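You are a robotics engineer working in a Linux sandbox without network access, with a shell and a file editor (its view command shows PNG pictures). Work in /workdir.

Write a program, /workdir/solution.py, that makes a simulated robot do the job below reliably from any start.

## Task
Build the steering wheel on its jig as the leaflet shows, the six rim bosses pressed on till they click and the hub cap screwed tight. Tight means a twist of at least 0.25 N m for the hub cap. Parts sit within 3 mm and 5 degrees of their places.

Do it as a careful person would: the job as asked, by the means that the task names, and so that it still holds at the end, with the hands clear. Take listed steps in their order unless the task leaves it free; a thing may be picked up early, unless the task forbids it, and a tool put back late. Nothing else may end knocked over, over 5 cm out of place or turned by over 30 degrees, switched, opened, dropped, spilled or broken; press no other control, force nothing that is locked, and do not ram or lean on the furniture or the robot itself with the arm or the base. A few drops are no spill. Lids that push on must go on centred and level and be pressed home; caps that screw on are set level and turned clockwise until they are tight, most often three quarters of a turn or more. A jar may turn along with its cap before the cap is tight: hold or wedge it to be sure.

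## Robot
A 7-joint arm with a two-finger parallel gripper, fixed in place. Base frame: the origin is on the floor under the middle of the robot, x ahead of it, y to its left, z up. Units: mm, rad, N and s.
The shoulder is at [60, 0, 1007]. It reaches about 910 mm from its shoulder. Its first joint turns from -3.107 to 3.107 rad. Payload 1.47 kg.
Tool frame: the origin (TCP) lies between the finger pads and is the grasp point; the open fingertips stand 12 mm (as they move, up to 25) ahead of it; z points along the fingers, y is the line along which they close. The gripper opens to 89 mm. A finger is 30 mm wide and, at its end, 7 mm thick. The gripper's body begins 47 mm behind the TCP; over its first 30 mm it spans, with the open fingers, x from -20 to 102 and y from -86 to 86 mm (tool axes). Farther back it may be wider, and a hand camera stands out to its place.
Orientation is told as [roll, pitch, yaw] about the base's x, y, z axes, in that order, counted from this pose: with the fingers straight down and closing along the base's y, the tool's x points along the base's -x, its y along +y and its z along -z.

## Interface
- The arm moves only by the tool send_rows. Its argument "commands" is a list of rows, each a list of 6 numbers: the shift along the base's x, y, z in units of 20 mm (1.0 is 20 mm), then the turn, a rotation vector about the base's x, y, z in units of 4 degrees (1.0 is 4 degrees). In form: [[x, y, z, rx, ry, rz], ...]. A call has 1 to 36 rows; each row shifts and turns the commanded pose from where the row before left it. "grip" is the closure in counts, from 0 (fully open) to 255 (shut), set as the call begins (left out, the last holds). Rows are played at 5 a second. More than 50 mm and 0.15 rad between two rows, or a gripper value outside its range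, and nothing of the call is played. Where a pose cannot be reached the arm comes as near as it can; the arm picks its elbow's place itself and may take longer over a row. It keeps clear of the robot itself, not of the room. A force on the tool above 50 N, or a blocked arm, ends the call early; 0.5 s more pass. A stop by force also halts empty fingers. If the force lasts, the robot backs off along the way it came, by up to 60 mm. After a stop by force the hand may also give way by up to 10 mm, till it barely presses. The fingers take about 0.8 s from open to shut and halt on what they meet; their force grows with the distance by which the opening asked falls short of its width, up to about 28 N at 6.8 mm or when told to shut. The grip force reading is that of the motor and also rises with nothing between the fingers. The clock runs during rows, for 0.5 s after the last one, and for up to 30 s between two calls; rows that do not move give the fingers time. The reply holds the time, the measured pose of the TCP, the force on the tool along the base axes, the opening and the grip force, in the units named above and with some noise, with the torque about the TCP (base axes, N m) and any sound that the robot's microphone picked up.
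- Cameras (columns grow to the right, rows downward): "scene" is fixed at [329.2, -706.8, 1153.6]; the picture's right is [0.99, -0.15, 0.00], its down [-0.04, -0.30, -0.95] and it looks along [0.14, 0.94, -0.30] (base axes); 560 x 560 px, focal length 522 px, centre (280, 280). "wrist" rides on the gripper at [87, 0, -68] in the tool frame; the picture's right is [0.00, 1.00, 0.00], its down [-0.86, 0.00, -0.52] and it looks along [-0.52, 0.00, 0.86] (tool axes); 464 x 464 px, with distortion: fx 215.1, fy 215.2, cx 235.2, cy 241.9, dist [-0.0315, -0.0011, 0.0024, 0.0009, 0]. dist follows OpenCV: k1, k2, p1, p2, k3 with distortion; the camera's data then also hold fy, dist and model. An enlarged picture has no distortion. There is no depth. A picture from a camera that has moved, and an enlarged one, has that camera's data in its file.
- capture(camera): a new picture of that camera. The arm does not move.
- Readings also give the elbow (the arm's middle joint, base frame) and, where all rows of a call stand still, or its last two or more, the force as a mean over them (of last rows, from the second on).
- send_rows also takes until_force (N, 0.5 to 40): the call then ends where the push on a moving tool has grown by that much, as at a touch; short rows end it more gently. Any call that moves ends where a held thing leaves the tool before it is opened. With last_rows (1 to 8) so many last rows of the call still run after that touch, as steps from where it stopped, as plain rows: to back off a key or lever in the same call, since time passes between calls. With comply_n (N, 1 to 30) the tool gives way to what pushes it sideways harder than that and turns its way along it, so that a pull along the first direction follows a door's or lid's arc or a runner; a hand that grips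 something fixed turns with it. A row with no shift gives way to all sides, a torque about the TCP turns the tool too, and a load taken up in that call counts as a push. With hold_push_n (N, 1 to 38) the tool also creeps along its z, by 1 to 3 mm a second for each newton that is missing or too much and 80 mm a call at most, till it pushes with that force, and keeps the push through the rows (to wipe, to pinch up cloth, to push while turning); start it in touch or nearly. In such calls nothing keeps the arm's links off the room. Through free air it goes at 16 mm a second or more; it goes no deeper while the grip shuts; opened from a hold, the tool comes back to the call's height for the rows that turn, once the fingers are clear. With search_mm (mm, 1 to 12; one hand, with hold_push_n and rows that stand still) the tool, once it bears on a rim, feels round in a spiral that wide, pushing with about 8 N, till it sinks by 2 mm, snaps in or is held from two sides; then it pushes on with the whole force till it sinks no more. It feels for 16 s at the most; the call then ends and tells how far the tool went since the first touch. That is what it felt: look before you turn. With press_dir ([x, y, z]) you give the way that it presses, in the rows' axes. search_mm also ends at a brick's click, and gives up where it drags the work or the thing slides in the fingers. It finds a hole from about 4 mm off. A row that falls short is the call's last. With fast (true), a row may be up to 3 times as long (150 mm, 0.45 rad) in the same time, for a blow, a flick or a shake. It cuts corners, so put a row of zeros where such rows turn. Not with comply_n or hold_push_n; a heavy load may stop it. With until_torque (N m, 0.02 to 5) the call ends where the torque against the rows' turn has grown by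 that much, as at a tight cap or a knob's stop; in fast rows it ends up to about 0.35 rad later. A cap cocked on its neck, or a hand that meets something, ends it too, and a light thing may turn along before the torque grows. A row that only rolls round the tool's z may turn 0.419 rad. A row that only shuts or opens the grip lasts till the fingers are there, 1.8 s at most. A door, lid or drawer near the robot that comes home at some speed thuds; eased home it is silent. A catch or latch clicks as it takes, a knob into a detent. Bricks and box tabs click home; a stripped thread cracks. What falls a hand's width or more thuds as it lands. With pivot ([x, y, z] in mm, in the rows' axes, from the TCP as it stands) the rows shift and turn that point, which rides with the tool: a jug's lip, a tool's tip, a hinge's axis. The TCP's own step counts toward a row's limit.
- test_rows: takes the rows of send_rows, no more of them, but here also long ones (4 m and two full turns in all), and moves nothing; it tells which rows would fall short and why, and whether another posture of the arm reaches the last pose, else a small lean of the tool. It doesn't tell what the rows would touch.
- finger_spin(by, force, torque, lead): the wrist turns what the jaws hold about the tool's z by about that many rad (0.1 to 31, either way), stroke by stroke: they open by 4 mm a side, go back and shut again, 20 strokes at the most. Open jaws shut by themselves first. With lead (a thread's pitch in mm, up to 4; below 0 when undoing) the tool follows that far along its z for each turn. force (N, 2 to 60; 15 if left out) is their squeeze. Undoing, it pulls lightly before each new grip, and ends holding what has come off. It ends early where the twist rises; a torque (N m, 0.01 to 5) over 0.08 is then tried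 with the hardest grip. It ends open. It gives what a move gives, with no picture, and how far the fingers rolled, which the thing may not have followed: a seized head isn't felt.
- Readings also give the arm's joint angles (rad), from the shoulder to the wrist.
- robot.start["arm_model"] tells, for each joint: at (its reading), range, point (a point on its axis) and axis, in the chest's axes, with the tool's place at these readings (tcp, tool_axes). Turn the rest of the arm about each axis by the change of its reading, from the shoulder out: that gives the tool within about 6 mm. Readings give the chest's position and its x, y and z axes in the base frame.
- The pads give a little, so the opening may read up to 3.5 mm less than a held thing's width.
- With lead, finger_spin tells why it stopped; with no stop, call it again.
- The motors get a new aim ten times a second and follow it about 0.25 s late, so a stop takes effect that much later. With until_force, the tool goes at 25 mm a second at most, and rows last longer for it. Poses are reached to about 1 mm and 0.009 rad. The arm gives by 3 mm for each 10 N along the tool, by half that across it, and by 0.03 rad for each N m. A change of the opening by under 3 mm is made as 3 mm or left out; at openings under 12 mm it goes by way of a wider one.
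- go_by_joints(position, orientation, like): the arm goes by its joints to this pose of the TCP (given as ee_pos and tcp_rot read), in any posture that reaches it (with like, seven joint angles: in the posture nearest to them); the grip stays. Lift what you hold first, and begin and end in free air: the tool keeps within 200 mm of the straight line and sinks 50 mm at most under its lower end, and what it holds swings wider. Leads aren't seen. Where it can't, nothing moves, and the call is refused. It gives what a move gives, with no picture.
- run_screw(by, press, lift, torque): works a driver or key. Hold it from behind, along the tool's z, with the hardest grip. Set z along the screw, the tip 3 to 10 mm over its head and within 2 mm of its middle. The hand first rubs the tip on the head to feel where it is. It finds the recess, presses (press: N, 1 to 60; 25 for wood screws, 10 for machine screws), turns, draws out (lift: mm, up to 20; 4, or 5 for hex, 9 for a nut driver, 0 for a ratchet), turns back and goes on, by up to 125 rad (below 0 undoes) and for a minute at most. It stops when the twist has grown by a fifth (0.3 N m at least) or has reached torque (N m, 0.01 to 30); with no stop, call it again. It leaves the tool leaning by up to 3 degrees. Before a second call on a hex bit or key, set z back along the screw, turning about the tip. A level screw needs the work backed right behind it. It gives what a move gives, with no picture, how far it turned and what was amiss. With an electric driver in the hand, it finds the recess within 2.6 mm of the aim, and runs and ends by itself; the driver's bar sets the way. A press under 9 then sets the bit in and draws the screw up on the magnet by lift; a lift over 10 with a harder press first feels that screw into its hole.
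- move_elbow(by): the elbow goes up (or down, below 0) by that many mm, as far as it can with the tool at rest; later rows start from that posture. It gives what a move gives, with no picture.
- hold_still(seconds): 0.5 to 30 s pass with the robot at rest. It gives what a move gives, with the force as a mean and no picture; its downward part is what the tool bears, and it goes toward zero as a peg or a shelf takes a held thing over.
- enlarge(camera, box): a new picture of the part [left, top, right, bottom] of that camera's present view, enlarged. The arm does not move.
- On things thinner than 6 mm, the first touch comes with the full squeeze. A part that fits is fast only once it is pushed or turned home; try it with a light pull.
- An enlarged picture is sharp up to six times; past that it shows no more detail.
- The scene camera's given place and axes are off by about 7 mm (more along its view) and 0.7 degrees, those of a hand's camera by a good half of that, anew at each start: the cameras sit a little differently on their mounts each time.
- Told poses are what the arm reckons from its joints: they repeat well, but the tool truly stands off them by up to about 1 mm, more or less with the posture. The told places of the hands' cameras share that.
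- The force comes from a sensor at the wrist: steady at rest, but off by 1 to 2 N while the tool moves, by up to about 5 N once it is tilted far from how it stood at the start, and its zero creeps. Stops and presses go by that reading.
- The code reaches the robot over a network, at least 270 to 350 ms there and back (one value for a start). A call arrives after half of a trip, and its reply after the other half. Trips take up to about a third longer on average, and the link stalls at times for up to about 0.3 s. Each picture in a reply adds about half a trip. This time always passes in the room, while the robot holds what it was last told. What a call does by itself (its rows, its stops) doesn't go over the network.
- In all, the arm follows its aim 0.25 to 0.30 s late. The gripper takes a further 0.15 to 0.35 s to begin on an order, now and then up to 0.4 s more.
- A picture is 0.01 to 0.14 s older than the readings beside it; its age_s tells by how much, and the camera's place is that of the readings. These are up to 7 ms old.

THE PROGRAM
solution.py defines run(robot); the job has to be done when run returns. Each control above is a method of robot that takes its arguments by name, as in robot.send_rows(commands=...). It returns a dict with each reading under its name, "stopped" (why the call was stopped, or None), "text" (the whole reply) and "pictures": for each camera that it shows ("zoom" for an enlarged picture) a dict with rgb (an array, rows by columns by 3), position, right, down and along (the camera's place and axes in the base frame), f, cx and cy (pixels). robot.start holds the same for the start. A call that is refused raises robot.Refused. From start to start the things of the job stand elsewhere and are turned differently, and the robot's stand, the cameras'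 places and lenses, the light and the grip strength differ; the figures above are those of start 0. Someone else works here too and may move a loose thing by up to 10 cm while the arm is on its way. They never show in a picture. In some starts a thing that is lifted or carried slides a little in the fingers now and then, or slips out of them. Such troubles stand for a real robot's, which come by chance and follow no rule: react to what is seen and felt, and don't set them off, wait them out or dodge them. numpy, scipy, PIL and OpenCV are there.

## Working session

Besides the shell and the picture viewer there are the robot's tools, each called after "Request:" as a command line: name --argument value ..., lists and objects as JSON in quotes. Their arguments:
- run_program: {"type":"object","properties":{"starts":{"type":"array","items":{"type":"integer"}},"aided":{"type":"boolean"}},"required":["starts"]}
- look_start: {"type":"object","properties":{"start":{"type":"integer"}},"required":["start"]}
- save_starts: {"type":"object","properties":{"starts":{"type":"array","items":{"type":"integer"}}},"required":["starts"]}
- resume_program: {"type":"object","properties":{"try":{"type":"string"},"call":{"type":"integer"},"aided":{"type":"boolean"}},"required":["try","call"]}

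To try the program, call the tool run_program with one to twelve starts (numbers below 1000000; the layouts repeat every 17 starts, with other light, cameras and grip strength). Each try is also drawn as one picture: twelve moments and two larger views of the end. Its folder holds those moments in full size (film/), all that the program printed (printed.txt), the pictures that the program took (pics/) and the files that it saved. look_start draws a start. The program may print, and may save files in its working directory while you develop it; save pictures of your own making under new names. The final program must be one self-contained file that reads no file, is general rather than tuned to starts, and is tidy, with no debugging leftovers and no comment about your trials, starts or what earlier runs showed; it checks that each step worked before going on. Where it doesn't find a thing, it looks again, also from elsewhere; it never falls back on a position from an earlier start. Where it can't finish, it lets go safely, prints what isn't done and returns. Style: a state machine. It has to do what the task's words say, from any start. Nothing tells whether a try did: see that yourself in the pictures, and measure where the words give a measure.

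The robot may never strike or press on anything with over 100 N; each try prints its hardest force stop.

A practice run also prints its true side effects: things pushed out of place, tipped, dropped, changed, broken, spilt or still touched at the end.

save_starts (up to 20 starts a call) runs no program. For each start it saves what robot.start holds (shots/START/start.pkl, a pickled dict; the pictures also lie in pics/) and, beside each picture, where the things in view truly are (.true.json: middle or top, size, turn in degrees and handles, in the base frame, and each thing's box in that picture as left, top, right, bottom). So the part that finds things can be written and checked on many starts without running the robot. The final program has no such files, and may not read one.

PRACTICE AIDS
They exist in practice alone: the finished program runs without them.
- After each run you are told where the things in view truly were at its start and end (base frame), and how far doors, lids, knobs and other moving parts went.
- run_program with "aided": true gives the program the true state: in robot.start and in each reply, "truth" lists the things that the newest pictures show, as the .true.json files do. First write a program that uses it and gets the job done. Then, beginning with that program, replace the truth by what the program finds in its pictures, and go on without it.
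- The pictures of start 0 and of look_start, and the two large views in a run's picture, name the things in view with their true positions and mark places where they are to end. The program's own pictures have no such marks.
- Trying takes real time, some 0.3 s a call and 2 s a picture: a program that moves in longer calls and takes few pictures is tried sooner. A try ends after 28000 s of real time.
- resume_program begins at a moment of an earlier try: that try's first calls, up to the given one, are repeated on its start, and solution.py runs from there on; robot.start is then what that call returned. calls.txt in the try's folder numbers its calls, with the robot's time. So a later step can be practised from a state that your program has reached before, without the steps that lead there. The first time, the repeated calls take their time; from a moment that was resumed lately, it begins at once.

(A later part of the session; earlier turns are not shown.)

```bash
cd /workdir/dev; sed -n 1,420p p7_machine.py
```

```text
# ---------------------------------------------------------------- the state machine

class State(Enum):
    FIND_JIG = auto()
    CALIBRATE = auto()
    SURVEY = auto()
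    SEEK = auto()
    CHOOSE = auto()
    NUDGE = auto()
    DRAG = auto()
    LOOK = auto()
    GRIP = auto()
    CARRY = auto()
    PARK = auto()
    INSERT = auto()
    TIGHTEN = auto()
    CHECK = auto()
    PRESS = auto()
    INSPECT = auto()
    RECOVER = auto()
    GIVE_UP = auto()
    DONE = auto()


PINCH = Z * 17.0        # where the pads hold a part, in the tool frame
SLIDES = [pose((x, 0, z)) @ turned_about(PINCH, Y * turn)
          for turn in (0, 0.15, -0.15, 0.35, -0.35) for x, z in ((0, 0), (0, 6), (6, 0), (-6, 0))][1:]
STATIONS = ([(turn, 450, 310, 0.4) for turn in (0, 0.45, 0.9, -0.45, -0.9)]     # turn from the jig, radius, height, pitch
            + [(turn, 350, 260, 0.0) for turn in (-1.3, -0.8, 0, 0.8, 1.3)]
            + [(turn, 520, 260, 0.65) for turn in (0.9, 0.5, -0.5, -0.9)])
MOST_SETBACKS, MOST_DETOURS = 60, 20


class Builder:
    def __init__(self, robot):
        self.arm, self.bench = Arm(robot), Bench()
        self.calibrated = False
        self.part = self.grasp = self.held = self.seat = None   # the part in work; 'held' is its pose in the tool frame
        self.fetching = False                                   # it is only being brought to a better place
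        self.stations, self.suspects, self.examined = [], [], []
        self.thorough_surveys = 0                               # since a part was last found
        self.failed = None
        self.setbacks = self.retries = 0                        # in all, and with this grip
        self.misses = self.detours = 0                          # since a part last went home
        self.remarks = []

    def run(self, state=State.FIND_JIG):
        while state is not State.DONE:
            try:
                state = getattr(self, state.name.lower())()
            except Setback as setback:
                print(f"{state.name}: {setback}")
                if state is State.GIVE_UP:
                    break
                self.setbacks += 1
                self.failed, state = state, State.RECOVER if self.setbacks <= MOST_SETBACKS else State.GIVE_UP
        self.report()

    def report(self):
        for kind in KINDS:
            missing = len(self.bench.free_seats(kind))
            print(f"{kind.name}: " + (f"NOT DONE, {missing} of {len(kind.seats)} not fitted" if missing else "done"))
        for remark in self.remarks:
            print(remark)

    # ---- helpers

    @property
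    def kind(self):
        return self.part.kind

    @property
    def held_part(self):
        return Part(self.kind, self.arm.tool @ self.held)

    @property
    def holding(self):
        return self.held is not None and self.arm.opening > 0.5 * self.grasp.width

    def travel(self, tool, opening=None):
        """Goes there through free air; an awkward posture of the arm is first put right."""
        arm, bench = self.arm, self.bench
        points = hand_points(round(max(arm.opening, opening or 0)))
        if self.held is not None:
            points = np.vstack([points, apply(self.held, self.kind.shape.hull)])
        if arm.cramped or (arm.askew and self.held is None):
            azimuth, _, _, twist, _, _ = station_of(arm.aim)
            middle = from_station(azimuth, 460, bench.clear_height + 170, np.clip(twist, -2, 2))
            arm.play(arm.rows_through(bench.route(arm.aim, middle, points), 46.0), middle)
            arm.aim = arm.tool
            with suppress(Setback):
                arm.swing_to(middle)
        arm.move(*bench.route(arm.aim, tool, points), opening=opening)

    def viewpoints(self, place, distance, turns, least_pitch):
        """Tool poses from which the camera looks at this place from several sides, as far as the arm reaches them."""
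        for turn in turns:
            tools = (pointing_down(place, turn) @ pose(turn=Y * pitch) @ pose(-apply(self.arm.mount, Z * (distance + more)))
                     for pitch, more in product(np.arange(least_pitch, 1.2, 0.2), (0, 25, 50)))
            yield from islice((tool for tool in tools if reachable(tool) and self.bench.hand_room(tool, FULLY_OPEN) > 10), 1)

    def begin_survey(self, trouble=None):
        """Lists the places to look from. After trouble the survey starts there, and is thorough."""
        bench = self.bench
        ahead = azimuth_of(bench.jig[:3, 3])
        self.stations = [from_station(np.clip(ahead + turn, -1.8, 1.8), radius, bench.level + height, pitch=pitch)
                         for turn, radius, height, pitch in STATIONS]
        self.examined = []
        if trouble is not None:
            self.thorough_surveys += 1
            self.stations.sort(key=lambda tool: length(tool[:3, 3] - trouble))
            self.stations[:0] = self.viewpoints(trouble * (1, 1, 0) + Z * bench.level, 330, (0.0, 0.8, -0.8), 0.3)
        return State.SURVEY

    def refit(self, view, part):
        """The part as the view shows it, shifted and turned on its level, and the support for that."""
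        frame, support = locate([view], part.kind, [part.pose], pose(part.middle), LYING, self.bench.covers(but=part))
        if part.kind is BOSS:
            frame = frame @ yawed(heading(inverse(frame) @ part.pose))
        return Part(part.kind, frame), support

    def measure(self, part):
        """The part as a new picture from close by shows it."""
        seen, support = self.refit(self.arm.look(padded(part.hull, 10)), part)
        if support < FAIR_FIT:
            raise Setback(f"the {part.kind.name} isn't where it was")
        return seen

    def approach(self, tool):
        """Brings the closed fingertips over this pose at the part; gives it set right by a new look, if that is by little."""
        self.travel(shifted(tool, Z * 45), 0)
        before = Part(self.kind, self.part.pose)
        self.part.pose = self.measure(self.part).pose
        return shifted(tool, self.part.middle - before.middle) if self.part.apart(before.pose) < 3 else None

    def scan(self, view):
        """Notes the parts that lie flat on the bench and aren't known yet; each is proved in an enlarged picture."""
        bench = self.bench
        found = [(score, Part(kind, frame)) for kind in KINDS if bench.unaccounted(kind)
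                 for score, frame in kind.pattern.spot(view, bench.level, 0.65)]
        found = [part for _, part in sorted(found, key=lambda pair: -pair[0]) if bench.could_lie(part, view)]
        while found:
            rivals = [part for part in found if length(part.middle - found[0].middle) < 0.6 * found[0].kind.size]
            close = self.arm.look(padded(np.vstack([part.hull for part in rivals[:4]]), 10))
            best, support = None, 0.0
            for part in rivals[:4]:
                if support < GOOD_FIT:
                    best, support = max((best, support), self.refit(close, part), key=lambda pair: pair[1])
            if support > (GOOD_FIT if self.thorough_surveys else FAIR_FIT + 0.05):
                bench.loose.append(best)
                bench.ground.append(best.hull)
            found = [part for part in found if part not in rivals and bench.could_lie(part, view)]

    def jig_as_seen(self, view, place, covers=()):
        """The jig's pose as this view shows it near that place."""
        bench = self.bench
        jig, support = refine([view], bench.wheel, bench.jig, pose(place), IN_PLACE, FINE[1:], covers)
        return jig if support > 0.35 else bench.jig

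    def sits(self, view, seat, proud=0.0):
        """Whether the view shows a part on this seat."""
        bench, kind = self.bench, seat.kind
        expected = bench.on_seat(seat)
        jig = self.jig_as_seen(view, expected.middle, [(kind.shape, expected.pose, 0.0)] * (seat not in bench.filled))
        expected.pose = shifted(jig @ seat.pose, Z * proud)
        others = [(other.kind.shape, jig @ other.pose, 0.0) for other in bench.filled if other is not seat]
        frame, support = locate([view], kind, [expected.pose], pose(expected.middle), LYING, [(JIG, jig, 0.0), *others])
        return support > FAIR_FIT and expected.apart(frame) < 2.5

    def sense_hold(self, view=None):
        """Measures anew how the part lies in the hand, and tells whether it was seen there."""
        if not self.holding:
            raise Setback(f"the {self.kind.name} has slipped out of the hand")
        view = view or self.arm.look(padded(self.held_part.hull, 10))
        holds = [self.held, self.grasp.squared(self.held)] + [slide @ self.held for slide in SLIDES]
        frame, support = locate([view], self.kind, [view.tool @ held for held in holds], view.tool @ pose(PINCH), IN_HAND)
        if support > FAIR_FIT:
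            self.held = inverse(view.tool) @ frame
        return support > FAIR_FIT

    def reaches(self, tool):
        """Whether the open fingers, going along their line, get to this pose; at a touch they draw back a little."""
        arm = self.arm
        short = (inverse(tool) @ arm.aim)[:3, 3]
        if abs(short[1]) > 0.8:
            arm.move(tool @ pose(Z * short[2]))
        if not arm.feel(tool, 6)["stopped"] or length((arm.tool - tool)[:3, 3]) < 2.5:
            return True
        arm.move(arm.aim @ pose(-Z * 7))
        return False

    def lower(self, target, force):
        """Lowers the held part by feel, also past touches that it slides off; gives how far it stays short."""
        arm = self.arm
        for _ in range(4):
            before = arm.tool[2, 3]
            touched = arm.feel(shifted(target, -Z * 3), force, pace=1.5)["stopped"]
            gap = arm.tool[2, 3] - target[2, 3]
            if not touched or gap < 1 or before - arm.tool[2, 3] < 0.7:
                break
        return gap

    def put_down(self):
        """Lowers the held part where it is, till it touches."""
        self.arm.feel(shifted(self.arm.aim, Z * (self.bench.level - self.held_part.hull[:, 2].min() - 5)), 5)

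    def let_go(self):
        self.arm.grip(self.grasp.width + 14)
        self.part, self.held = self.held_part, None
        self.arm.move(self.arm.aim @ pose(-Z * 12), self.arm.aim @ pose(-Z * HOVER))

    def note_fitted(self):
        """Takes the seat as filled; a finished step of the leaflet is looked over."""
        self.bench.set_filled(self.bench.filled + [self.seat])
        self.misses = self.detours = 0
        return State.CHOOSE if self.bench.free_seats(self.seat.kind) else State.INSPECT

    # ---- states

    def find_jig(self):
        """Finds the jig in the fixed camera's picture, or else by looking round, and then from above."""
        arm, bench = self.arm, self.bench
        scene = View(arm.call("capture", camera="scene")["pictures"]["scene"])
        rough = [frame for _, frame in JIG_PATTERN.spot(scene, BENCH_GUESS)[:1]]
        azimuths = [azimuth_of(frame[:3, 3]) for frame in rough]
        for azimuth in azimuths + [azimuth_of(arm.tool[:3, 3]) + turn for turn in (0, 0.6, -0.6, 1.2, -1.2)]:
            arm.swing_to(from_station(azimuth, 400, BENCH_GUESS + 300, pitch=0.3))
            found = JIG_PATTERN.spot(arm.look(), BENCH_GUESS, 0.7)
            if found:
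                bench.jig = found[0][1]
                for _, leaflet in LEAFLET_PATTERN.spot(scene, BENCH_GUESS)[:len(rough)]:
                    bench.leaflet = shifted(leaflet, (bench.jig - rough[0])[:3, 3])
                return State.CALIBRATE
        print("The jig is not to be seen.")
        return State.GIVE_UP

    def calibrate(self):
        """Fits the jig and the camera's true place to views from all sides; a light touch gives the height.

        The views are off the jig's middle, to the left and right, which tells a turn of the camera from one of the jig.
        """
        arm, bench = self.arm, self.bench
        views = []
        for twist, aside in zip((2.4, 1.2, 0.0, 0.0, -1.2, -2.4), (80, -80) * 3):
            self.travel(pointing_down(bench.jig[:3, 3] + Z * 140, twist) @ pose((15, aside, 0)), FULLY_OPEN)
            views.append(arm.look(apply(bench.jig, JIG.hull)))
        for reaches in ((24, 20, 16, 12), (14, 10, 7, 5, 3), FINE):
            sights = [Sight(view, JIG, lambda x, camera=view.camera: inverse(camera @ pose(x[3:6], x[6:]))
                            @ bench.jig @ pose((*x[:2], 0), Z * x[2]), [view.hand]) for view in views]
            x = fit(sights, (15, 15, 0.1, 10, 10, 10, 0.012, 0.012, 0.012), reaches)
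            support = np.mean([sight.support(x) for sight in sights])
            bench.jig, arm.correction = bench.jig @ pose((*x[:2], 0), Z * x[2]), arm.correction @ pose(x[3:6], x[6:])
            for view in views:
                view.camera = view.told @ arm.correction
        if support < FAIR_FIT:
            arm.correction = np.eye(4)
            raise Setback("the jig doesn't match its pictures")
        spot = min(apply(bench.jig, ring(100, PLATE_TOP, 6, SIXTH / 2)), key=radius_of)
        touch = pointing_down(spot + Z * fingertip(0), 0.0)
        self.travel(shifted(touch, Z * 60), 0)
        arm.move(shifted(touch, Z * 25))
        if not arm.feel(shifted(touch, -Z * 25), 5, pace=2.5)["stopped"]:
            raise Setback("the jig's plate wasn't felt")
        higher = Z * (arm.tool[2, 3] - touch[2, 3])
        bench.jig, arm.correction = shifted(bench.jig, higher), inverse(views[0].told) @ shifted(views[0].camera, higher)
        bench.ground.append(apply(bench.jig, JIG.hull))
        self.travel(from_station(azimuth_of(bench.jig[:3, 3]), 420, bench.level + 300, pitch=0.85), FULLY_OPEN)
        for _, leaflet in LEAFLET_PATTERN.spot(arm.look(), bench.level, 0.6)[:1]:
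            bench.leaflet = leaflet
        self.calibrated = True
        return self.begin_survey()

    def survey(self):
        """Looks over the bench from one place after another, till all parts are accounted for."""
        bench = self.bench
        if self.stations and any(map(bench.unaccounted, KINDS)):
            self.travel(self.stations.pop(0), FULLY_OPEN)
            view = self.arm.look()
            self.scan(view)
            self.suspects = [(kind, place) for kind in KINDS if self.thorough_surveys and bench.unaccounted(kind)
                             for place in bench.suspects(view, kind)]
            return State.SEEK if self.suspects else State.SURVEY
        if bench.due() is None or any(part.kind is bench.due() for part in bench.loose):
            self.thorough_surveys = 0
            return State.CHOOSE
        if self.thorough_surveys < 2:
            return self.begin_survey(bench.jig[:3, 3])
        print(f"No further {bench.due().name} is to be found.")
        return State.GIVE_UP

    def seek(self):
        """Looks from several sides at a place where a missing part may lie in any pose."""
        bench = self.bench
        if not self.suspects:
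            return State.SURVEY
        kind, place = self.suspects.pop(0)
        if (not bench.unaccounted(kind) or any(length(part.middle - place) < 0.6 * part.kind.size for part in bench.loose)
                or any(other is kind and length(spot - place) < 15 for other, spot in self.examined)):
            return State.SEEK
        self.examined.append((kind, place))
        views = []
        for tool in self.viewpoints(place, 120 + kind.size, (-2.0, 0.0, 2.0), 0.0):
            self.travel(tool, FULLY_OPEN)
            views.append(self.arm.look(padded(place[None], 1.3 * kind.size + 25)))
        if len(views) < 2:
            return State.SEEK
        part, support = bench.find_anyhow(views, kind, place)
        if POOR_FIT < support < GOOD_FIT and length((part.middle - place)[:2]) > 15 + kind.size / 2:
            self.suspects.insert(0, (kind, part.middle))
            return State.SEEK
        if support < FAIR_FIT + 0.05:
            return State.SEEK
        self.part, self.seat = part, bench.seat_under(part)
        if self.seat and kind is not CAP:
            self.thorough_surveys = 0
            return State.PRESS if kind is BOSS else self.note_fitted()
        bench.loose.append(part)
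        return State.SEEK

    def choose(self):
        """Picks the next part and its grasp: what lies in the way first, then one that can be fitted at once."""
        bench, kind = self.bench, self.bench.due()
        if kind is None:
            return State.DONE
        if self.detours > MOST_DETOURS:
            print(f"No {kind.name} can be brought to where it can be taken properly.")
            return State.GIVE_UP
        parts = [part for part in bench.loose if part.kind is kind]
        if not parts:
            return self.begin_survey(bench.jig[:3, 3])
        blocking = [part for part in bench.loose if bench.in_the_way(part)]
        urgent = [part for part in blocking if part in parts]
        plans = [(bench.fitting_grasp, urgent), (bench.fetching_grasp, blocking)]
        if kind is BOSS and urgent:
            parts = urgent
        else:
            plans += [(bench.fitting_grasp, parts), (bench.fetching_grasp, parts)]
        if kind is BOSS and self.failed is not State.GRIP:
            plans.append((bench.tight_grasp, parts))
        for plan, candidates in plans:
            grasp = min(filter(None, map(plan, candidates)), key=lambda grasp: grasp.cost, default=None)
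            if grasp:
                self.part, self.grasp, self.retries = grasp.part, grasp, 0
                self.fetching = plan != bench.fitting_grasp
                return State.LOOK
        self.part, self.failed = parts[self.detours % len(parts)], None
        self.detours += 1
        return State.NUDGE if kind is BOSS else State.DRAG

    def nudge(self):
        """Slides a boss out of a narrow place, with the closed fingertips bearing on its top."""
        arm, part = self.arm, self.part
        stroke = self.bench.nudge_for(part)
        if stroke is None:
            return State.DRAG
        tool, shift = self.approach(stroke[0]), stroke[1]
        if tool is None:
            return State.CHOOSE
        arm.move(shifted(tool, Z * 8), pace=10)
        if not arm.feel(shifted(tool, -Z * 4), 2.5, pace=1.5)["stopped"]:
            raise Setback("the top of the rim boss wasn't felt")
        arm.move(*[shifted(arm.aim, shift * (share, share, share ** 3) - Z) for share in (0, 0.5, 0.75, 1)],
                 pace=1.2, until_force=12)
        arm.back_off(Z * 50)
        part.pose = shifted(part.pose, shift)
        part.pose = self.measure(part).pose
        return State.CHOOSE

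    def drag(self):
        """Pushes a part that can't be gripped where it lies over the bench, with the closed fingertips behind it."""
        arm, bench, part = self.arm, self.bench, self.part
        stroke = bench.stroke_for(part)
        if stroke is None:
            raise Setback(f"the {self.kind.name} can be neither gripped nor pushed where it lies")
        tool, shift = self.approach(stroke[0]), stroke[1]
        if tool is None:
            return State.CHOOSE
        arm.move(tool, pace=5, until_force=6)
        arm.move(shifted(tool, shift), pace=5, until_force=12)
        arm.back_off(Z * 40)
        bench.forget_near(part.middle + shift)
        return self.begin_survey(part.middle + shift)

    def look(self):
        """Measures the chosen part from close by."""
        bench, grasp, part = self.bench, self.grasp, self.part
        self.travel(grasp.hover, FULLY_OPEN)
        seen = self.measure(part)
        change = seen.apart(part.pose)
        grasp.tool = seen.pose @ inverse(part.pose) @ grasp.tool
        part.pose = seen.pose
        room = bench.hand_room(grasp.tool, grasp.opening, part)
        return State.GRIP if change < 8 and reachable(grasp.tool, 2) and room > grasp.margin - 0.8 else State.CHOOSE

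    def grip(self):
        """Goes down round the part by feel, if it still lies there, closes and lifts."""
        arm, grasp, part, name = self.arm, self.grasp, self.part, self.kind.name
        arm.move(grasp.tool @ pose(-Z * 30), opening=grasp.opening, pace=14)
        seen, support = self.refit(arm.look(padded(part.hull, 10)), part)
        if support < POOR_FIT or length(seen.middle - part.middle) > 4:
            raise Setback(f"the {name} has been moved")
        if not any(self.reaches(grasp.tool @ pose(Y * aside)) for aside in (0, 1.2, -1.2)):
            raise Setback(f"the fingers met something on their way to the {name}")
        held = inverse(arm.tool) @ part.pose
        arm.grip(0)
        if not min(grasp.site.width, *self.kind.extent) - 4 < arm.opening < grasp.width + 3:
            raise Setback(f"the fingers closed to {arm.opening:.0f} mm, which is not on the {name}")
        grasp.width = arm.opening + 1
        self.held = held
        self.bench.loose.remove(part)
        self.seat = self.bench.seat_under(part)
        if self.seat and self.kind is CAP:
            return State.TIGHTEN
        arm.move(*[shifted(arm.aim, shift) for shift in self.bench.way_out(grasp)], pace=12)
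        return State.CARRY

    def carry(self):
        """Checks the hold and takes the part to above its seat."""
```

```bash
cd /workdir/dev; sed -n 420,600p p7_machine.py; cat p4_kinds.py
```

```text
        """Checks the hold and takes the part to above its seat."""
        bench = self.bench
        if not self.sense_hold() or self.fetching:
            return State.PARK
        self.seat = bench.seat_for(self.kind, self.held, self.grasp.width)
        if self.seat is None:
            return State.PARK
        goal = bench.on_seat(self.seat).pose
        self.travel(shifted(goal, Z * (bench.clear_height - goal[2, 3])) @ inverse(self.held))
        return State.INSERT

    def park(self):
        """Sets the held part down on a free place; one that was overturned is left to tip upright."""
        arm, bench, kind = self.arm, self.bench, self.kind
        self.detours += 1
        freed, rest = bench.parking_place(self.held_part, self.held, round(self.grasp.width + 14))
        self.travel(shifted(freed, Z * 32) @ inverse(self.held))
        self.sense_hold()
        target = freed @ inverse(self.held)
        floor = bench.level + 3 - apply(target, hand_points(round(arm.opening)))[:, 2].min()
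        arm.move(shifted(target, Z * 28), until_force=8)
        self.lower(shifted(target, Z * max(floor, 0)), 6)
        self.let_go()
        arm.grip(FULLY_OPEN)
        self.part = Part(kind, rest)
        if off_upright(freed) > 0.3:
            return self.begin_survey(self.part.middle)
        bench.loose.append(self.measure(self.part))
        return self.begin_survey(bench.jig[:3, 3]) if self.retries >= 3 else State.CHOOSE

    def insert(self):
        """Lines the part up with its seat, as seen in one picture with it, and lowers it by feel."""
        arm, kind, seated = self.arm, self.kind, self.bench.on_seat(self.seat)
        arm.heard = ""
        aside = (*polar(0.8 * (self.misses > 1), 2.4 * self.misses), 0)
        for count in range(4):
            view = arm.look(padded(np.vstack([self.held_part.hull, seated.hull]), max(40 - kind.size / 2, 10)))
            before = self.held_part
            if not self.sense_hold(view):
                raise Setback(f"the {kind.name} isn't seen in the hand")
            if self.held_part.apart(before.pose) > 4:
                raise Setback(f"the {kind.name} has slid in the hand")
            jig = self.jig_as_seen(view, seated.middle, [(kind.shape, self.held_part.pose, 1.5)])
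            above = shifted(jig @ self.seat.pose, Z * (kind.entry + 4) + aside)
            if kind.round:
                above = above @ yawed(heading(inverse(above) @ self.held_part.pose))
            miss = self.held_part.apart(above, (1, 1, 0.4))
            target = above @ inverse(self.held)
            arm.move(target, pace=5, until_force=8)
            if count and miss < 1.5:
                break
        gap = self.lower(shifted(target, -Z * (kind.entry + 4 - kind.proud)), 10)
        if not self.holding or gap > 2.5:
            self.misses += 1
            raise Setback(f"the {kind.name} stays {gap:.1f} mm over its seat")
        if kind is CAP:
            return State.TIGHTEN
        self.let_go()
        return State.CHECK

    def tighten(self):
        """Screws the cap on till the twist stops the wrist."""
        arm = self.arm
        for _ in range(4):
            stopped = arm.call("finger_spin", by=31.0, force=28, torque=0.4, lead=1.75)["stopped"]
            if stopped:
                break
        arm.aim = arm.tool
        self.let_go()
        arm.move(pointing_down(arm.aim[:3, 3], 0.0))
        if "torque" not in str(stopped):
            raise Setback(f"the cap didn't come tight: {stopped}")
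        return State.CHECK

    def check(self):
        """Proves in a picture that the part sits on its seat."""
        arm, kind = self.arm, self.kind
        unpressed = kind is BOSS and "snap" not in arm.heard
        arm.grip(FULLY_OPEN)
        if not self.sits(arm.look(padded(self.bench.on_seat(self.seat).hull, 20)), self.seat, kind.proud * unpressed):
            raise Setback(f"the {kind.name} isn't seen on its seat")
        return State.PRESS if unpressed else self.note_fitted()

    def press(self):
        """Presses the boss home with the closed fingertips."""
        arm, boss = self.arm, self.bench.on_seat(self.seat)
        top = boss.middle * (1, 1, 0) + Z * (boss.hull[:, 2].max() + fingertip(0))
        touch = pointing_down(top, station_of(arm.aim)[3])
        self.travel(shifted(touch, Z * 30), 0)
        arm.heard = ""
        for _ in range(3):
            arm.move(shifted(touch, Z * 10), pace=10)
            arm.feel(shifted(touch, -Z * 4), 4, pace=2)
            arm.push_down(44, lambda: "snap" in arm.heard)
            arm.back_off(Z * 30)
            if "snap" in arm.heard:
                break
        else:
            self.remarks.append(f"NOT SURE: no click was heard from rim boss {self.seat.index + 1}")
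        return self.note_fitted()

    def inspect(self):
        """Looks over the parts of a finished step, from further sides where one isn't seen on its seat."""
        bench, kind = self.bench, self.seat.kind
        doubtful = [seat for seat in bench.filled if seat.kind is kind]
        for tool in self.viewpoints(bench.jig[:3, 3] + Z * 30, 280, (0.0, 1.5, -1.5), 0.1):
            if doubtful:
                self.travel(tool, FULLY_OPEN)
                doubtful = [seat for seat in doubtful if not self.sits(self.arm.look(padded(bench.on_seat(seat).hull, 25)), seat)]
        if doubtful:
            self.part = bench.on_seat(doubtful[0])
            bench.set_filled([seat for seat in bench.filled if seat not in doubtful])
            raise Setback(f"a {kind.name} is no longer seen on its seat")
        return State.CHOOSE

    def recover(self):
        """Lifts clear, then tries again with a part that is still held, or looks anew where things went wrong."""
        arm, bench = self.arm, self.bench
        if not self.calibrated:
            arm.back_off(Z * 80)
            return State.FIND_JIG
        if self.holding:
            arm.back_off(Z * max(bench.clear_height - self.held_part.hull[:, 2].min(), 5))
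            self.retries += 1
            if self.retries < 6:
                return State.CARRY if self.retries < 3 else State.PARK
            self.put_down()
        if self.held is not None:
            self.part, self.held = self.held_part, None
        if arm.squeezing:
            arm.grip(arm.opening + 12)
        arm.back_off(-arm.tool[:3, 2] * 40)
        if self.failed in (State.SURVEY, State.SEEK):
            return self.failed
        if self.part is None:
            return State.CHOOSE
        bench.forget_near(self.part.middle)
        return self.begin_survey(self.part.middle)

    def give_up(self):
        """Sets down what is held and takes the hand away."""
        arm = self.arm
        if self.holding:
            self.put_down()
        if arm.squeezing:
            arm.grip(arm.opening + 14)
        arm.back_off(-arm.tool[:3, 2] * 80)
        return State.DONE


def run(robot):
    Builder(robot).run()


# ---------------------------------------------------------------- the parts

@dataclass
class Site:
    """Where a part is gripped: the pads touch it up to 'rise' over this point, and the fingertips go 'depth' past that."""
    point: tuple
    angles: tuple
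    width: float
    rise: float
    depth: float
    floor: float = 1.3
    cost: float = 0.0


@dataclass(eq=False)
class Kind:
    """A kind of part. It is held by its first site to be fitted, goes 'entry' deep onto its seat and then stands 'proud'.

    'doubts' are moves that change its looks little; 'rolls' are the ways in which it may lie after a fall.
    """
    name: str
    material: str
    shape: Shape
    pattern: Pattern
    sites: list
    seats: list
    entry: float
    proud: float = 0.0
    round: bool = False
    doubts: tuple = ()
    rolls: tuple = (0, PI, PI / 2, -PI / 2)

    @cached_property
    def middle(self):
        return (self.shape.hull.min(0) + self.shape.hull.max(0)) / 2

    @cached_property
    def size(self):
        return float(np.linalg.norm(self.shape.hull - self.middle, axis=1).max())

    @cached_property
    def extent(self):
        return np.ptp(self.shape.hull, axis=0)

    @cached_property
    def probes(self):
        """Sixty points in the part, and sixty just round it."""
        points = self.middle + np.random.default_rng(0).uniform(-1, 1, (4000, 3)) * (self.extent / 2 + 7)
        apart = self.shape.clearances(points)
        around = ring(self.extent[0] / 2 + 4.5, 2, 60) if self is CAP else points[(apart > 2) & (apart < 7)][:60]
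        return points[apart < 0][:60], np.array(around)


ACROSS, ALONG = (PI / 2, -PI / 2), (0.0, PI)
SPOKE = Kind(
    "spoke", "wood", spoke_shape(),
    Pattern([("wood", 0.65, [(x, 0, 12) for x in (98, 24, 42, 60, 68, 78, 90, 117, 130, 150, 160, 167)]),
             ("wood", 0.35, [(x, y, 8) for x in (99, 115) for y in (19, -19)]),
             ("wood", -1.0, [(x, y, 10) for x in (30, 55, 76, 138, 160) for y in (24, -24)]
              + [(4, 0, 10), (186, 0, 10), (107, 40, 4), (107, -40, 4)])], ALL_ROUND),
    [Site((68.5, 0, 10.1), ACROSS, 16.4, 0.0, 7.1), Site((33, 0, 10), ACROSS, 18.0, 6.0, 13.0, cost=0.3),
     Site((155, 0, 10.1), ACROSS, 18.2, 0.0, 7.1, cost=3.0)],
    [pose(Z * 18, Z * k * SIXTH) for k in range(6)], entry=13.0,
    doubts=tuple(pose(X * shift) for shift in (4, -4)))
SEGMENT = Kind(
    "rim segment", "wood", segment_shape(),
    Pattern([("wood", 1.0, [(108, 0, 12)] + [(*polar(r, a), 12) for r in (100, 116) for a in (-0.4, -0.2, 0, 0.2, 0.4)]),
             ("wood", -1.0, [(*polar(r, a), 10) for r in (78, 138) for a in (-0.35, 0, 0.35)]
              + [(*polar(108, a), 12) for a in (-0.62, 0.62)])], ALL_ROUND),
    [Site((*polar(107.4, a), 10), (a, a + PI), 29.2, 6.0, 12.0, cost=4 * abs(a)) for a in (0.0, 0.18, -0.18, 0.34, -0.34)],
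    [pose(Z * 18, Z * (k + 0.5) * SIXTH) for k in range(6)], entry=11.0,
    doubts=tuple(yawed(turn) for turn in (0.04, -0.04, 0.08, -0.08)), rolls=tuple(np.arange(8) * PI / 4))
BOSS = Kind(
    "rim boss", "brass", boss_shape(),
    Pattern([("brass", 1.0, [(0, 0, 7)] + ring(7, 7, 6)), ("brass", -1.0, ring(25, 5, 8))], np.zeros(1), cell=2.5),
    [Site((0, 0, 4), tuple(np.arange(24) * PI / 12), 27.0, 3.0, 5.5)],
    [pose((*polar(108, k * SIXTH), 38)) for k in range(6)], entry=6.0, proud=2.0, round=True,
    doubts=(turned_about(Z * 6, X * PI),))
CAP = Kind(
    "hub cap", "brass", cap_shape(),
    Pattern([("brass", 0.2, [(0, 0, 18)] + ring(8, 18, 4)), ("tan", 0.8, ring(24, 3, 6) + ring(38, 2, 10)),
             ("tan", -0.8, ring(60, 2, 12))], np.zeros(1)),
    [Site((0, 0, 9.5), tuple((np.arange(6) + 0.5) * SIXTH), 31.2, 2.5, 6.5, floor=3.5)],
    [pose(Z * 38)], entry=13.0, proud=7.0, round=True,
    doubts=tuple(yawed(turn) for turn in (0.25, 0.5, -0.25)), rolls=(0, 0.4, -0.4))
KINDS = (SPOKE, SEGMENT, BOSS, CAP)


@dataclass(eq=False)
class Part:
    kind: Kind
    pose: np.ndarray

    @property
    def middle(self):
        return apply(self.pose, self.kind.middle)

    @property
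    def hull(self):
        return apply(self.pose, self.kind.shape.hull)

    def apart(self, frame, weights=(1, 1, 1)):
        """How far the part lies from that pose, at its worst point; a round part's spin doesn't count."""
        spin = heading(inverse(frame) @ self.pose) if self.kind.round else 0.0
        return np.linalg.norm((self.hull - apply(frame @ yawed(spin), self.kind.shape.hull)) * weights, axis=1).max()


LYING = (10, 10, 1e-3, 1e-5, 1e-5, 0.2)         # how freely a pose is fitted: shifts, then turns
ANYHOW = (5, 5, 5, 0.3, 0.3, 0.3)
IN_HAND = (4, 1.5, 4, 0.08, 0.15, 0.05)
IN_PLACE = (1.5, 1.5, 1e-3, 1e-5, 1e-5, 0.005)
COARSE, FINE = (8, 5, 3, 2, 1.2, 0.8), (3, 2, 1.2, 0.8)
POOR_FIT, FAIR_FIT, GOOD_FIT, SURE_FIT = 0.45, 0.6, 0.78, 0.9


def locate(views, kind, guesses, about, spread, covers=()):
    """The part's pose that fits the views best, and its support. In doubt, the first guess and the right way up win."""
    def improved(best, frame, reaches):
        other = refine(views, kind.shape, frame, about, spread, reaches, covers)
        return other if other[1] + 0.08 * (other[0] - best[0])[2, 2] > best[1] + 0.02 else best

    best = refine(views, kind.shape, guesses[0], about, spread, FINE[1:], covers)
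    for count, guess in enumerate(guesses):
        if best[1] < (GOOD_FIT if count else SURE_FIT):
            best = improved(best, guess, COARSE[1:] if count else COARSE)
    if 0.25 < best[1] < FAIR_FIT:
        best = improved(best, best[0], COARSE)
    for doubt in kind.doubts:
        if 0.35 < best[1] < SURE_FIT:
            best = improved(best, best[0] @ doubt, FINE)
    return best


def rough_poses(views, charts, kind, place, level):
    """Poses of a part that lies anyhow near this place, one for each way to rest and to point, the likeliest first.

    The charts tell, pixel by pixel, what speaks for the part. Random poses are bred toward those
    that have much of it at points in the part and little at points just round it.
    """
    random, flock, kept = np.random.default_rng(0), 600, 30
    points, weights = np.vstack(kind.probes) - kind.middle, np.repeat([1, -0.7], 60) / 60
    found = []
    for roll, yaw in product(kind.rolls, np.arange(4) * PI / 2):
        rest = Rotation.from_rotvec(np.eye(3)[kind.extent.argmax()] * roll)
        scatter = np.array([10 + kind.size / 4, 10 + kind.size / 4, 12, 0.25, 0.25, 0.6])
        poses = np.tile([*place, 0, 0, yaw], (flock, 1))
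        for scale in (1, *0.4 * 0.8 ** np.arange(13)):
            poses += random.normal(size=poses.shape) * scatter * scale
            turns = Rotation.from_euler("xyz", poses[:, 3:]) * rest
            spots = points @ turns.inv().as_matrix() + poses[:, None, :3]
            scores = np.mean([view.values(chart, spots) @ weights for view, chart in zip(views, charts)], 0)
            scores -= 0.05 * np.maximum(level - spots[:, :60, 2].min(1), 0) + 0.1 * (poses[:, 3:5] ** 2).sum(1)
            order = np.argsort(-scores)
            poses = np.repeat(poses[order[:kept]], flock // kept, 0)
        found.append((scores.max(), pose(poses[0, :3], turns[order[0]].as_rotvec()) @ pose(-kind.middle)))
    frames = [frame for _, frame in sorted(found, key=lambda pair: -pair[0])]
    if kind is BOSS:
        frames += [pose(apply(frames[0], kind.middle), (*polar(tilt, way), 0)) @ pose(-kind.middle)
                   for tilt, way in product(np.arange(5) * PI / 4, np.arange(8) * PI / 4)]
    return [frame for count, frame in enumerate(frames) if all(Part(kind, frame).apart(other) > 3 for other in frames[:count])]
```

```bash
cd /workdir/dev; cat p0_head.py; cat ck.py; cat build.sh; cat resume.sh; grep -n "" ../runs/044_start121/log.txt | sed -n 1,110p | cut -c1-220
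```

```text
"""Builds the ship's steering wheel on its jig: spokes, rim segments, rim bosses, hub cap.

Every thing is described by a small 3D model whose edges are fitted to the hand camera's pictures.
A state machine takes one part at a time from the bench to its seat and checks each step.
Units are mm, rad, N and s; poses are 4 x 4 matrices in the base frame.
"""
from contextlib import suppress
from dataclasses import dataclass, field
from enum import Enum, auto
from functools import cached_property, lru_cache
from itertools import islice, product

import cv2
import numpy as np
from scipy.optimize import differential_evolution
from scipy.spatial import ConvexHull
from scipy.spatial.transform import Rotation

PI = np.pi
SIXTH = PI / 3
X, Y, Z = np.eye(3)

BENCH_GUESS = 740.0     # a workbench's height, for the first look only; it is then felt
PLATE_TOP = 12.0        # the jig's plate over the bench
SHOULDER = np.array([60.0, 0.0, 1007.0])


# ---------------------------------------------------------------- poses

def pose(place=(0, 0, 0), turn=(0, 0, 0)):
    """The pose with this place and this rotation vector."""
    result = np.eye(4)
    result[:3, :3] = Rotation.from_rotvec(np.array(turn, float)).as_matrix()
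    result[:3, 3] = place
    return result


def yawed(angle):
    return pose(turn=Z * angle)


def shifted(frame, shift):
    """The frame moved along the base's axes."""
    return pose(shift) @ frame


def turned_about(point, turn):
    return pose(point, turn) @ pose(-point)


def inverse(frame):
    result = np.eye(4)
    result[:3, :3] = frame[:3, :3].T
    result[:3, 3] = -frame[:3, :3].T @ frame[:3, 3]
    return result


def apply(frame, points):
    return np.asarray(points, float) @ frame[:3, :3].T + frame[:3, 3]


def turn_between(start, end):
    """The rotation vector, in base axes, that turns one frame into the other."""
    return Rotation.from_matrix(end[:3, :3] @ start[:3, :3].T).as_rotvec()


def heading(frame, axis=0):
    return np.arctan2(frame[1, axis], frame[0, axis])


def lean(frame):
    """The angle between the frame's z and the vertical line."""
    return np.arccos(min(1.0, abs(frame[2, 2])))


def off_upright(frame):
    return np.arccos(np.clip(frame[2, 2], -1, 1))


def wrap(angle, period=2 * PI):
    return (angle + period / 2) % period - period / 2


def unit(vectors):
    return vectors / np.maximum(np.linalg.norm(vectors, axis=-1, keepdims=True), 1e-9)


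def length(vector):
    return float(np.linalg.norm(vector))


def best_within(merit, limits):
    """The values, each within its limit of zero, that have the most merit."""
    bounds = [(-limit, limit) for limit in limits]
    return differential_evolution(lambda x: -merit(x), bounds, seed=0, maxiter=25, popsize=10, polish=False).x


def padded(points, margin):
    """The points, each also moved by the margin to four sides."""
    return np.vstack([points + margin * way for way in (X, -X, Y, -Y)])
import sys, glob, os
os.chdir('/tmp')
exec(open('/workdir/solution.py').read())
def load(pattern):
    f = sorted(glob.glob('/workdir/runs/' + pattern))[-1]
    import gzip
    _LAST["robot"] = None
    d = _U(gzip.open(f)).load()
    if not isinstance(d[0], dict):
        for v in d[1]:
            v.smooth = cv2.GaussianBlur(v.rgb.astype(np.float32), (0, 0), 0.9)
        return d
    b = Builder.__new__(Builder); b.__dict__.update(d[0]); return b
print = _print0
#!/bin/bash
# usage: build.sh [final | extra files]
cd /workdir/dev
cat p0_head.py p1_shape.py p2_models.py p3_view.py p4_kinds.py p5_arm.py p6_plan.py p7_machine.py > /tmp/sol.py
if [ "$1" != final ]; then cat p9_debug.py "$@" >> /tmp/sol.py; fi
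python -c "import ast;ast.parse(open('/tmp/sol.py').read())" && cp /tmp/sol.py /workdir/solution.py && wc -l /workdir/solution.py
#!/bin/bash
# usage: resume.sh run_folder call [extra]
f=$(ls /workdir/runs/$1*/ck$(printf %04d $2)_*.pk | tail -1); echo $f
cat > /tmp/x_resume.py <<F


def run(robot):
    b, state = _resume(robot, "$f")
    b.run(state)
F
shift; shift; /workdir/dev/build.sh /tmp/x_resume.py "$@"
1:== find_jig real 0 
2:   #2 t4 go_by 0 {} p[ 459.7    8.2 1040.2] F[-0.1 -0.4  0.1] Mz0.05 op88.9 q[ 0.  -0.5 -0.   2.4 -0.   0.9  0. ] az0.0 
3:== calibrate real 5 
4:   #4 t10 send_ 20 {'grip': 1} p[482.6  71.7 879.8] F[0.2 0.1 0. ] Mz0.01 op88.9 q[ 0.4 -0.  -0.2  2.3 -0.   0.8 -2.2] az0.2 
5:   #6 t14 send_ 11 {'grip': 1} p[370.8  45.5 879.2] F[0.3 0.  0.2] Mz0.0 op88.9 q[ 0.2 -0.4 -0.1  2.7 -0.1  0.8 -1. ] az0.1 
6:   #8 t17 send_ 11 {'grip': 1} p[456.3 -78.2 880.1] F[ 0.  -0.3  0.1] Mz0.01 op88.9 q[-0.  -0.1 -0.2  2.4 -0.   0.8 -0.2] az-0.2 
7:   #10 t20 send_ 6 {'grip': 1} p[454.4  82.8 879.6] F[ 0.1 -0.2  0.1] Mz0.01 op88.9 q[ 0.2 -0.1  0.1  2.4  0.   0.8  0.2] az0.2 
8:   #12 t23 send_ 11 {'grip': 1} p[371.4 -40.6 879.8] F[-0.3 -0.3  0.1] Mz0.01 op88.9 q[-0.1 -0.4 -0.   2.7  0.   0.8  1.1] az-0.1 
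9:   #14 t27 send_ 11 {'grip': 1} p[483.4 -66.4 880.1] F[ 0.  -0.4  0.3] Mz0.01 op88.9 q[-0.3 -0.   0.1  2.3  0.   0.8  2.2] az-0.2 
10:   calib [-1.056, 2.2843, 0.0011, 1.393, -0.7935, -0.0911, -0.0044, 0.0038, 0.0054] [0.74, 0.71, 0.66, 0.72, 0.62, 0.66]
11:   calib [0.0292, -0.0944, 0.0001, -0.0366, -0.2389, 0.0859, -0.0006, 0.0001, -0.0002] [0.87, 0.85, 0.83, 0.88, 0.78, 0.82]
12:   calib [0.0057, -0.0401, 0.0002, -0.0157, -0.0854, -0.0381, -0.0003, 0.0001, -0.0001] [0.88, 0.87, 0.85, 0.9, 0.83, 0.84]
13:   #16 t36 send_ 20 {'grip': 254} p[339.4   0.3 836.4] F[ 0.3 -0.4 -0.1] Mz0.0 op0.0 q[ 0.1 -0.4 -0.1  2.9 -0.   0.7  0. ] az-0.0 
14:   #17 t36 send_ 1 {} p[339.8   0.6 801.8] F[-0.1 -0.3 -0.1] Mz0.0 op0.0 q[ 0.1 -0.3 -0.1  2.9 -0.   0.6  0. ] az-0.0 
15:   #18 t40 send_ 21 {'until_force': 5} p[340.2   0.5 776.5] F[0.  0.  0.5] Mz0.01 op0.0 q[ 0.1 -0.2 -0.1  2.9 -0.   0.4  0. ] az-0.0 stopped in row 12: TOUCH
16:   #19 t42 send_ 9 {'grip': 1} p[ 479.8    0.5 1041.1] F[ 0.  -0.6  0.6] Mz0.13 op88.9 q[ 0.  -0.7 -0.   2.8 -0.1  0.2  0. ] az0.0 
17:== survey real 37 
18:   #21 t45 send_ 6 {'grip': 1} p[ 510.2    0.6 1050.2] F[ 0.1 -0.4  0.3] Mz0.07 op88.9 q[ 0.1 -0.4 -0.   2.3 -0.   0.8  0. ] az0.0 
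19:   fit1 segment sup 0.23 n307 try0/2 d[-0.34 -0.36 -0.  ] r[-0.    0.    0.23] at[645.46 317.1  740.27] h92 up1.000
20:   fit2 segment sup 0.26 n251 try1/3 d[5.64 0.45 0.  ] r[-0.   -0.    3.92] at[647.85 532.27 740.27] h-91 up1.000
21:   fit3 spoke sup 0.75 n373 try1/4 d[-0.87  0.73  0.  ] r[ 0.  -0.  -0.8] at[718.68 423.88 740.27] h178 up1.000
22:   fit4 segment sup 0.27 n256 try1/3 d[0.29 3.54 0.  ] r[-0.    0.    2.13] at[664.56 322.82 740.27] h85 up1.000
23:   fit5 segment sup 0.68 n346 try0/6 d[-0.39 -0.23 -0.  ] r[-0.   -0.   -0.27] at[ 660.62 -234.49  740.27] h112 up1.000
24:   fit6 segment sup 0.21 n371 try1/2 d[-1.86  2.41  0.  ] r[-0.   -0.   -0.25] at[580.72 -38.8  740.27] h-68 up1.000
25:   fit7 segment sup 0.19 n369 try1/2 d[ 1.31  4.41 -0.  ] r[0.   0.   3.58] at[553.21 -48.21 740.27] h-64 up1.000
26:   fit8 segment sup 0.18 n367 try1/2 d[-1.03  2.68  0.  ] r[ 0.   -0.   -2.86] at[610.74 -24.89 740.27] h-71 up1.000
27:   fit9 segment sup 0.24 n372 try1/2 d[-4.66 -0.56 -0.  ] r[-0.    0.   -0.65] at[629.28 134.52 740.27] h120 up1.000
28:   fit10 spoke sup 0.83 n464 try0/4 d[-1.47  0.59 -0.  ] r[-0.   -0.   -0.87] at[647.38 262.07 740.27] h-154 up1.000
29:   fit11 segment sup 0.97 n275 try0/1 d[2.37 0.8  0.  ] r[-0.    0.    2.17] at[ 557.04 -372.25  740.27] h-153 up1.000
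30:   fit12 segment sup 0.85 n391 try1/6 d[-0.44  2.61  0.  ] r[-0.   -0.    0.47] at[ 628.15 -126.11  740.27] h-98 up1.000
31:   fit13 segment sup 0.27 n349 try1/3 d[ 3.42 -1.65 -0.  ] r[-0.    0.    1.02] at[361.89 460.   740.27] h-79 up1.000
32:   fit14 spoke sup 0.78 n437 try1/4 d[-2.31 -0.06 -0.  ] r[-0.    0.   -1.21] at[453.08 374.28 740.27] h-168 up1.000
33:   fit15 boss sup 0.94 n150 try0/1 d[-2.06 -1.6   0.  ] r[-0. -0.  0.] at[ 336.08 -293.97  740.27] h0 up1.000
34:   fit16 boss sup 0.96 n145 try0/1 d[-1.6  -0.88  0.  ] r[-0. -0. -0.] at[ 373.26 -383.04  740.27] h-0 up1.000
35:   fit17 boss sup 0.90 n147 try0/3 d[-0.05 -1.13 -0.  ] r[ 0.   -0.    0.01] at[ 462.24 -279.04  740.27] h0 up1.000
36:   fit18 spoke sup 0.81 n462 try1/4 d[-1.03  0.53  0.  ] r[-0.    0.   -1.22] at[640.46 321.66 740.27] h178 up1.000
37:   fit19 boss sup 0.93 n147 try1/2 d[ 3.98 -0.24  0.  ] r[-0. -0. -0.] at[ 636.96 -350.12  740.27] h-0 up1.000
38:   fit20 segment sup 0.07 n197 try0/2 d[ 0.67 -1.57 -0.  ] r[ 0.   -0.   -0.74] at[279.04 429.38 740.27] h27 up1.000
39:   fit21 segment sup 0.28 n108 try1/3 d[8.9  4.04 0.  ] r[  0.    -0.   -12.04] at[464.18 548.43 740.27] h-155 up1.000
40:   fit22 segment sup 0.11 n183 try1/2 d[ 6.87 -1.72 -0.  ] r[  0.    -0.   -11.83] at[470.33 537.28 740.27] h-146 up1.000
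41:   fit23 segment sup 0.00 n0 try0/2 d[0. 0. 0.] r[0. 0. 0.] at[349.81 426.65 740.27] h180 up1.000
42:== survey real 56 
43:   #36 t57 send_ 7 {'grip': 1} p[ 464.9  196.5 1050.2] F[-0.1 -0.4  0.3] Mz0.05 op88.9 q[ 0.3 -0.4  0.1  2.3  0.1  0.8 -0.1] az0.4 
44:   fit24 cap sup 0.93 n453 try0/1 d[-1.19  1.72  0.  ] r[ 0.    0.   -3.49] at[361.45 233.97 740.27] h-3 up1.000
45:   fit25 segment sup 0.20 n392 try0/2 d[-0.14  0.23 -0.  ] r[ 0.   -0.    0.43] at[585.86 407.78 740.27] h103 up1.000
46:   fit26 spoke sup 0.78 n451 try0/4 d[0.73 1.26 0.  ] r[ 0.   -0.    0.82] at[490.52 491.09 740.27] h18 up1.000
47:   fit27 spoke sup 0.84 n456 try1/4 d[-2.78  3.4  -0.  ] r[ 0.   -0.    0.92] at[395.72 449.92 740.27] h124 up1.000
48:   fit28 segment sup 0.06 n72 try0/2 d[0.43 0.64 0.  ] r[-0.    0.   -1.24] at[328.98 756.81 740.27] h-80 up1.000
49:   fit29 segment sup 0.20 n80 try1/2 d[-0.42  1.23  0.  ] r[ 0.    0.   -6.85] at[369.64 553.27 740.27] h90 up1.000
50:   fit30 segment sup 0.16 n89 try0/2 d[1.18 1.3  0.  ] r[-0.    0.   -3.16] at[362.53 760.24 740.27] h-83 up1.000
51:   fit31 segment sup 0.09 n162 try1/2 d[-0.55 -1.44 -0.  ] r[-0.   0.  -7.7] at[397.59 553.38 740.27] h92 up1.000
52:   fit32 segment sup 0.11 n119 try0/2 d[1.59 1.2  0.  ] r[-0.    0.   -4.06] at[385.21 769.05 740.27] h-81 up1.000
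53:   fit33 segment sup 0.07 n166 try0/2 d[ 1.1  -0.74 -0.  ] r[ 0.    0.   -2.16] at[399.89 769.07 740.27] h-77 up1.000
54:   fit34 segment sup 0.06 n222 try0/2 d[ 0.13 -1.06 -0.  ] r[-0.   -0.    0.28] at[421.04 553.99 740.27] h91 up1.000
55:   fit35 segment sup 0.00 n38 try0/2 d[ 0. -0.  0.] r[0. 0. 0.] at[268.31 741.42 740.27] h-74 up1.000
56:   fit36 segment sup 0.04 n335 try0/2 d[-1.46  0.39  0.  ] r[ 0.   -0.    1.34] at[681.95 553.89 740.27] h98 up1.000
57:   fit37 segment sup 0.04 n223 try1/2 d[ 3.53 -4.69 -0.  ] r[ 0.    0.   -2.73] at[404.92 760.73 740.27] h-68 up1.000
58:   fit38 segment sup 0.06 n370 try1/2 d[-2.1  -0.78  0.  ] r[ 0.   -0.   -0.67] at[350.92 498.35 740.27] h-177 up1.000
59:   fit39 segment sup 0.07 n370 try1/2 d[ 3.27 -1.88 -0.  ] r[ 0.    0.   -1.08] at[211.8  354.19 740.27] h90 up1.000
60:== survey real 73 
61:   #48 t68 send_ 7 {'grip': 1} p[ 339.2  352.7 1050.1] F[-0.2 -0.5  0.5] Mz0.05 op88.9 q[ 0.5 -0.4  0.3  2.3  0.2  0.8 -0.2] az0.9 
62:   fit40 segment sup 0.07 n190 try0/2 d[ 0.24 -1.04 -0.  ] r[ 0.   -0.    2.21] at[590.9  556.21 740.27] h87 up1.000
63:   fit41 segment sup 0.02 n90 try0/2 d[0.77 0.46 0.  ] r[ 0.    0.   -0.75] at[664.36 753.64 740.27] h-129 up1.000
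64:   fit42 segment sup 0.06 n242 try0/2 d[-1.26 -0.51  0.  ] r[-0.   -0.    1.81] at[577.4  556.33 740.27] h91 up1.000
65:   fit43 segment sup 0.04 n248 try1/2 d[ 2.52 -1.22  0.  ] r[-0.    0.   -7.76] at[622.75 566.11 740.27] h121 up1.000
66:   fit44 segment sup 0.12 n185 try0/2 d[ 0.62 -0.75 -0.  ] r[0.   0.   0.13] at[-74.85 479.46 740.27] h91 up1.000
67:   fit45 segment sup 0.08 n369 try0/2 d[-1.11 -0.61  0.  ] r[ 0.   -0.    0.37] at[207.62 471.44 740.27] h92 up1.000
68:== survey real 84 
69:   #53 t76 send_ 16 {'grip': 1} p[ 465.  -195.5 1050. ] F[ 0.3 -0.3  0.4] Mz0.04 op88.9 q[-0.2 -0.4 -0.2  2.3 -0.1  0.8  0.1] az-0.5 
70:   fit46 segment sup 0.23 n360 try0/2 d[-0.11  0.08  0.  ] r[-0.   -0.   -0.36] at[ 233.03 -183.36  740.27] h4 up1.000
71:   fit47 segment sup 0.92 n371 try1/2 d[ 2.14 -1.32 -0.  ] r[-0.   -0.    0.75] at[ 442.65 -164.85  740.27] h-174 up1.000
72:   fit48 segment sup 0.95 n376 try1/2 d[ 0.29  3.33 -0.  ] r[0.   0.   2.08] at[ 227.39 -539.12  740.27] h17 up1.000
73:   fit49 segment sup 0.79 n381 try0/6 d[-0.2   2.39  0.  ] r[-0.   -0.   -1.29] at[ 774.34 -472.44  740.27] h164 up1.000
74:   fit50 boss sup 0.91 n146 try1/2 d[-2.79  0.48 -0.  ] r[-0.   -0.    0.01] at[ 283.72 -205.17  740.27] h0 up1.000
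75:   fit51 boss sup 0.93 n147 try1/2 d[ 2.06 -2.08  0.  ] r[ 0. -0. -0.] at[ 546.02 -573.81  740.27] h-0 up1.000
76:== survey real 93 
77:== choose real 93 
78:== look real 94 spoke at [581.74 520.85 753.27] r737 fetch False lean 0 twist -0.49 open 32 site [68.5 -0.   3. ]
79:   #60 t86 send_ 24 {'grip': 1} p[555.1 512.4 839. ] F[ 0.  -0.2  0.4] Mz0.0 op88.9 q[ 0.7  1.1  0.2  0.7 -0.2  1.3  0.5] az0.8 
80:   fit52 spoke sup 0.07 n381 try1/2 d[2.81 1.79 0.  ] r[-0.    0.   -4.96] at[491.1  500.88 740.27] h13 up1.000
81:LOOK: the spoke isn't where it was
82:== recover real 101 
83:   #62 t89 send_ 5 {} p[556.  511.9 879.3] F[ 0.1 -0.4  0.6] Mz0.01 op88.9 q[ 0.8  1.1  0.2  0.5 -0.2  1.5  0.5] az0.8 
84:== survey real 102 
85:SURVEY: there is no free way for the hand
86:== recover real 102 
87:   #63 t90 send_ 5 {} p[555.3 511.3 890.3] F[ 0.2 -0.4  0. ] Mz0.0 op88.9 q[ 0.8  1.2  0.2  0.4 -0.1  1.6  0.5] az0.8 out of reach, approached as far as the arm can: row 2 (row 2: the arm is stretched; short by 9.0 mm
88:== survey real 103 
89:SURVEY: there is no free way for the hand
90:== recover real 103 
91:   #64 t91 send_ 5 {} p[552.6 509.9 899.6] F[0.  0.  0.3] Mz0.0 op88.9 q[ 0.8  1.2  0.1  0.3 -0.1  1.6  0.5] az0.8 out of reach, approached as far as the arm can: row 2 (row 2: the arm is stretched; short by 11.0 mm a
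92:== survey real 105 
93:SURVEY: there is no free way for the hand
94:== recover real 105 
95:   #65 t93 send_ 5 {} p[551.8 508.9 908.5] F[-0.1 -0.6  0.3] Mz0.01 op88.9 q[ 0.8  1.2  0.1  0.4 -0.1  1.6  0.5] az0.8 out of reach, approached as far as the arm can: row 2 (row 2: the arm is stretched; short by 10.0 
96:== survey real 106 
97:SURVEY: there is no free way for the hand
98:== recover real 106 
99:   #66 t94 send_ 5 {} p[550.4 507.7 918.3] F[-0.3  0.  -0.4] Mz0.01 op88.9 q[ 0.8  1.2  0.1  0.4 -0.1  1.6  0.5] az0.8 out of reach, approached as far as the arm can: row 2 (row 2: the arm is stretched; short by 11.0 
100:== survey real 106 
101:SURVEY: there is no free way for the hand
102:== recover real 107 
103:   #67 t95 send_ 5 {} p[548.7 505.8 927.3] F[ 0.1 -0.3  0.1] Mz0.01 op88.9 q[ 0.8  1.1  0.1  0.4 -0.1  1.6  0.5] az0.8 out of reach, approached as far as the arm can: row 2 (row 2: the arm is stretched; short by 11.0
104:== survey real 107 
105:SURVEY: there is no free way for the hand
106:== recover real 108 
107:   #68 t97 send_ 5 {} p[547.8 505.2 933.6] F[ 0.  -0.1 -0.3] Mz0.01 op88.9 q[ 0.8  1.1  0.1  0.4 -0.1  1.6  0.5] az0.8 out of reach, approached as far as the arm can: row 1 (row 1: the arm is stretched; short by 4.0 
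108:== survey real 108 
109:SURVEY: there is no free way for the hand
110:== recover real 108 
```

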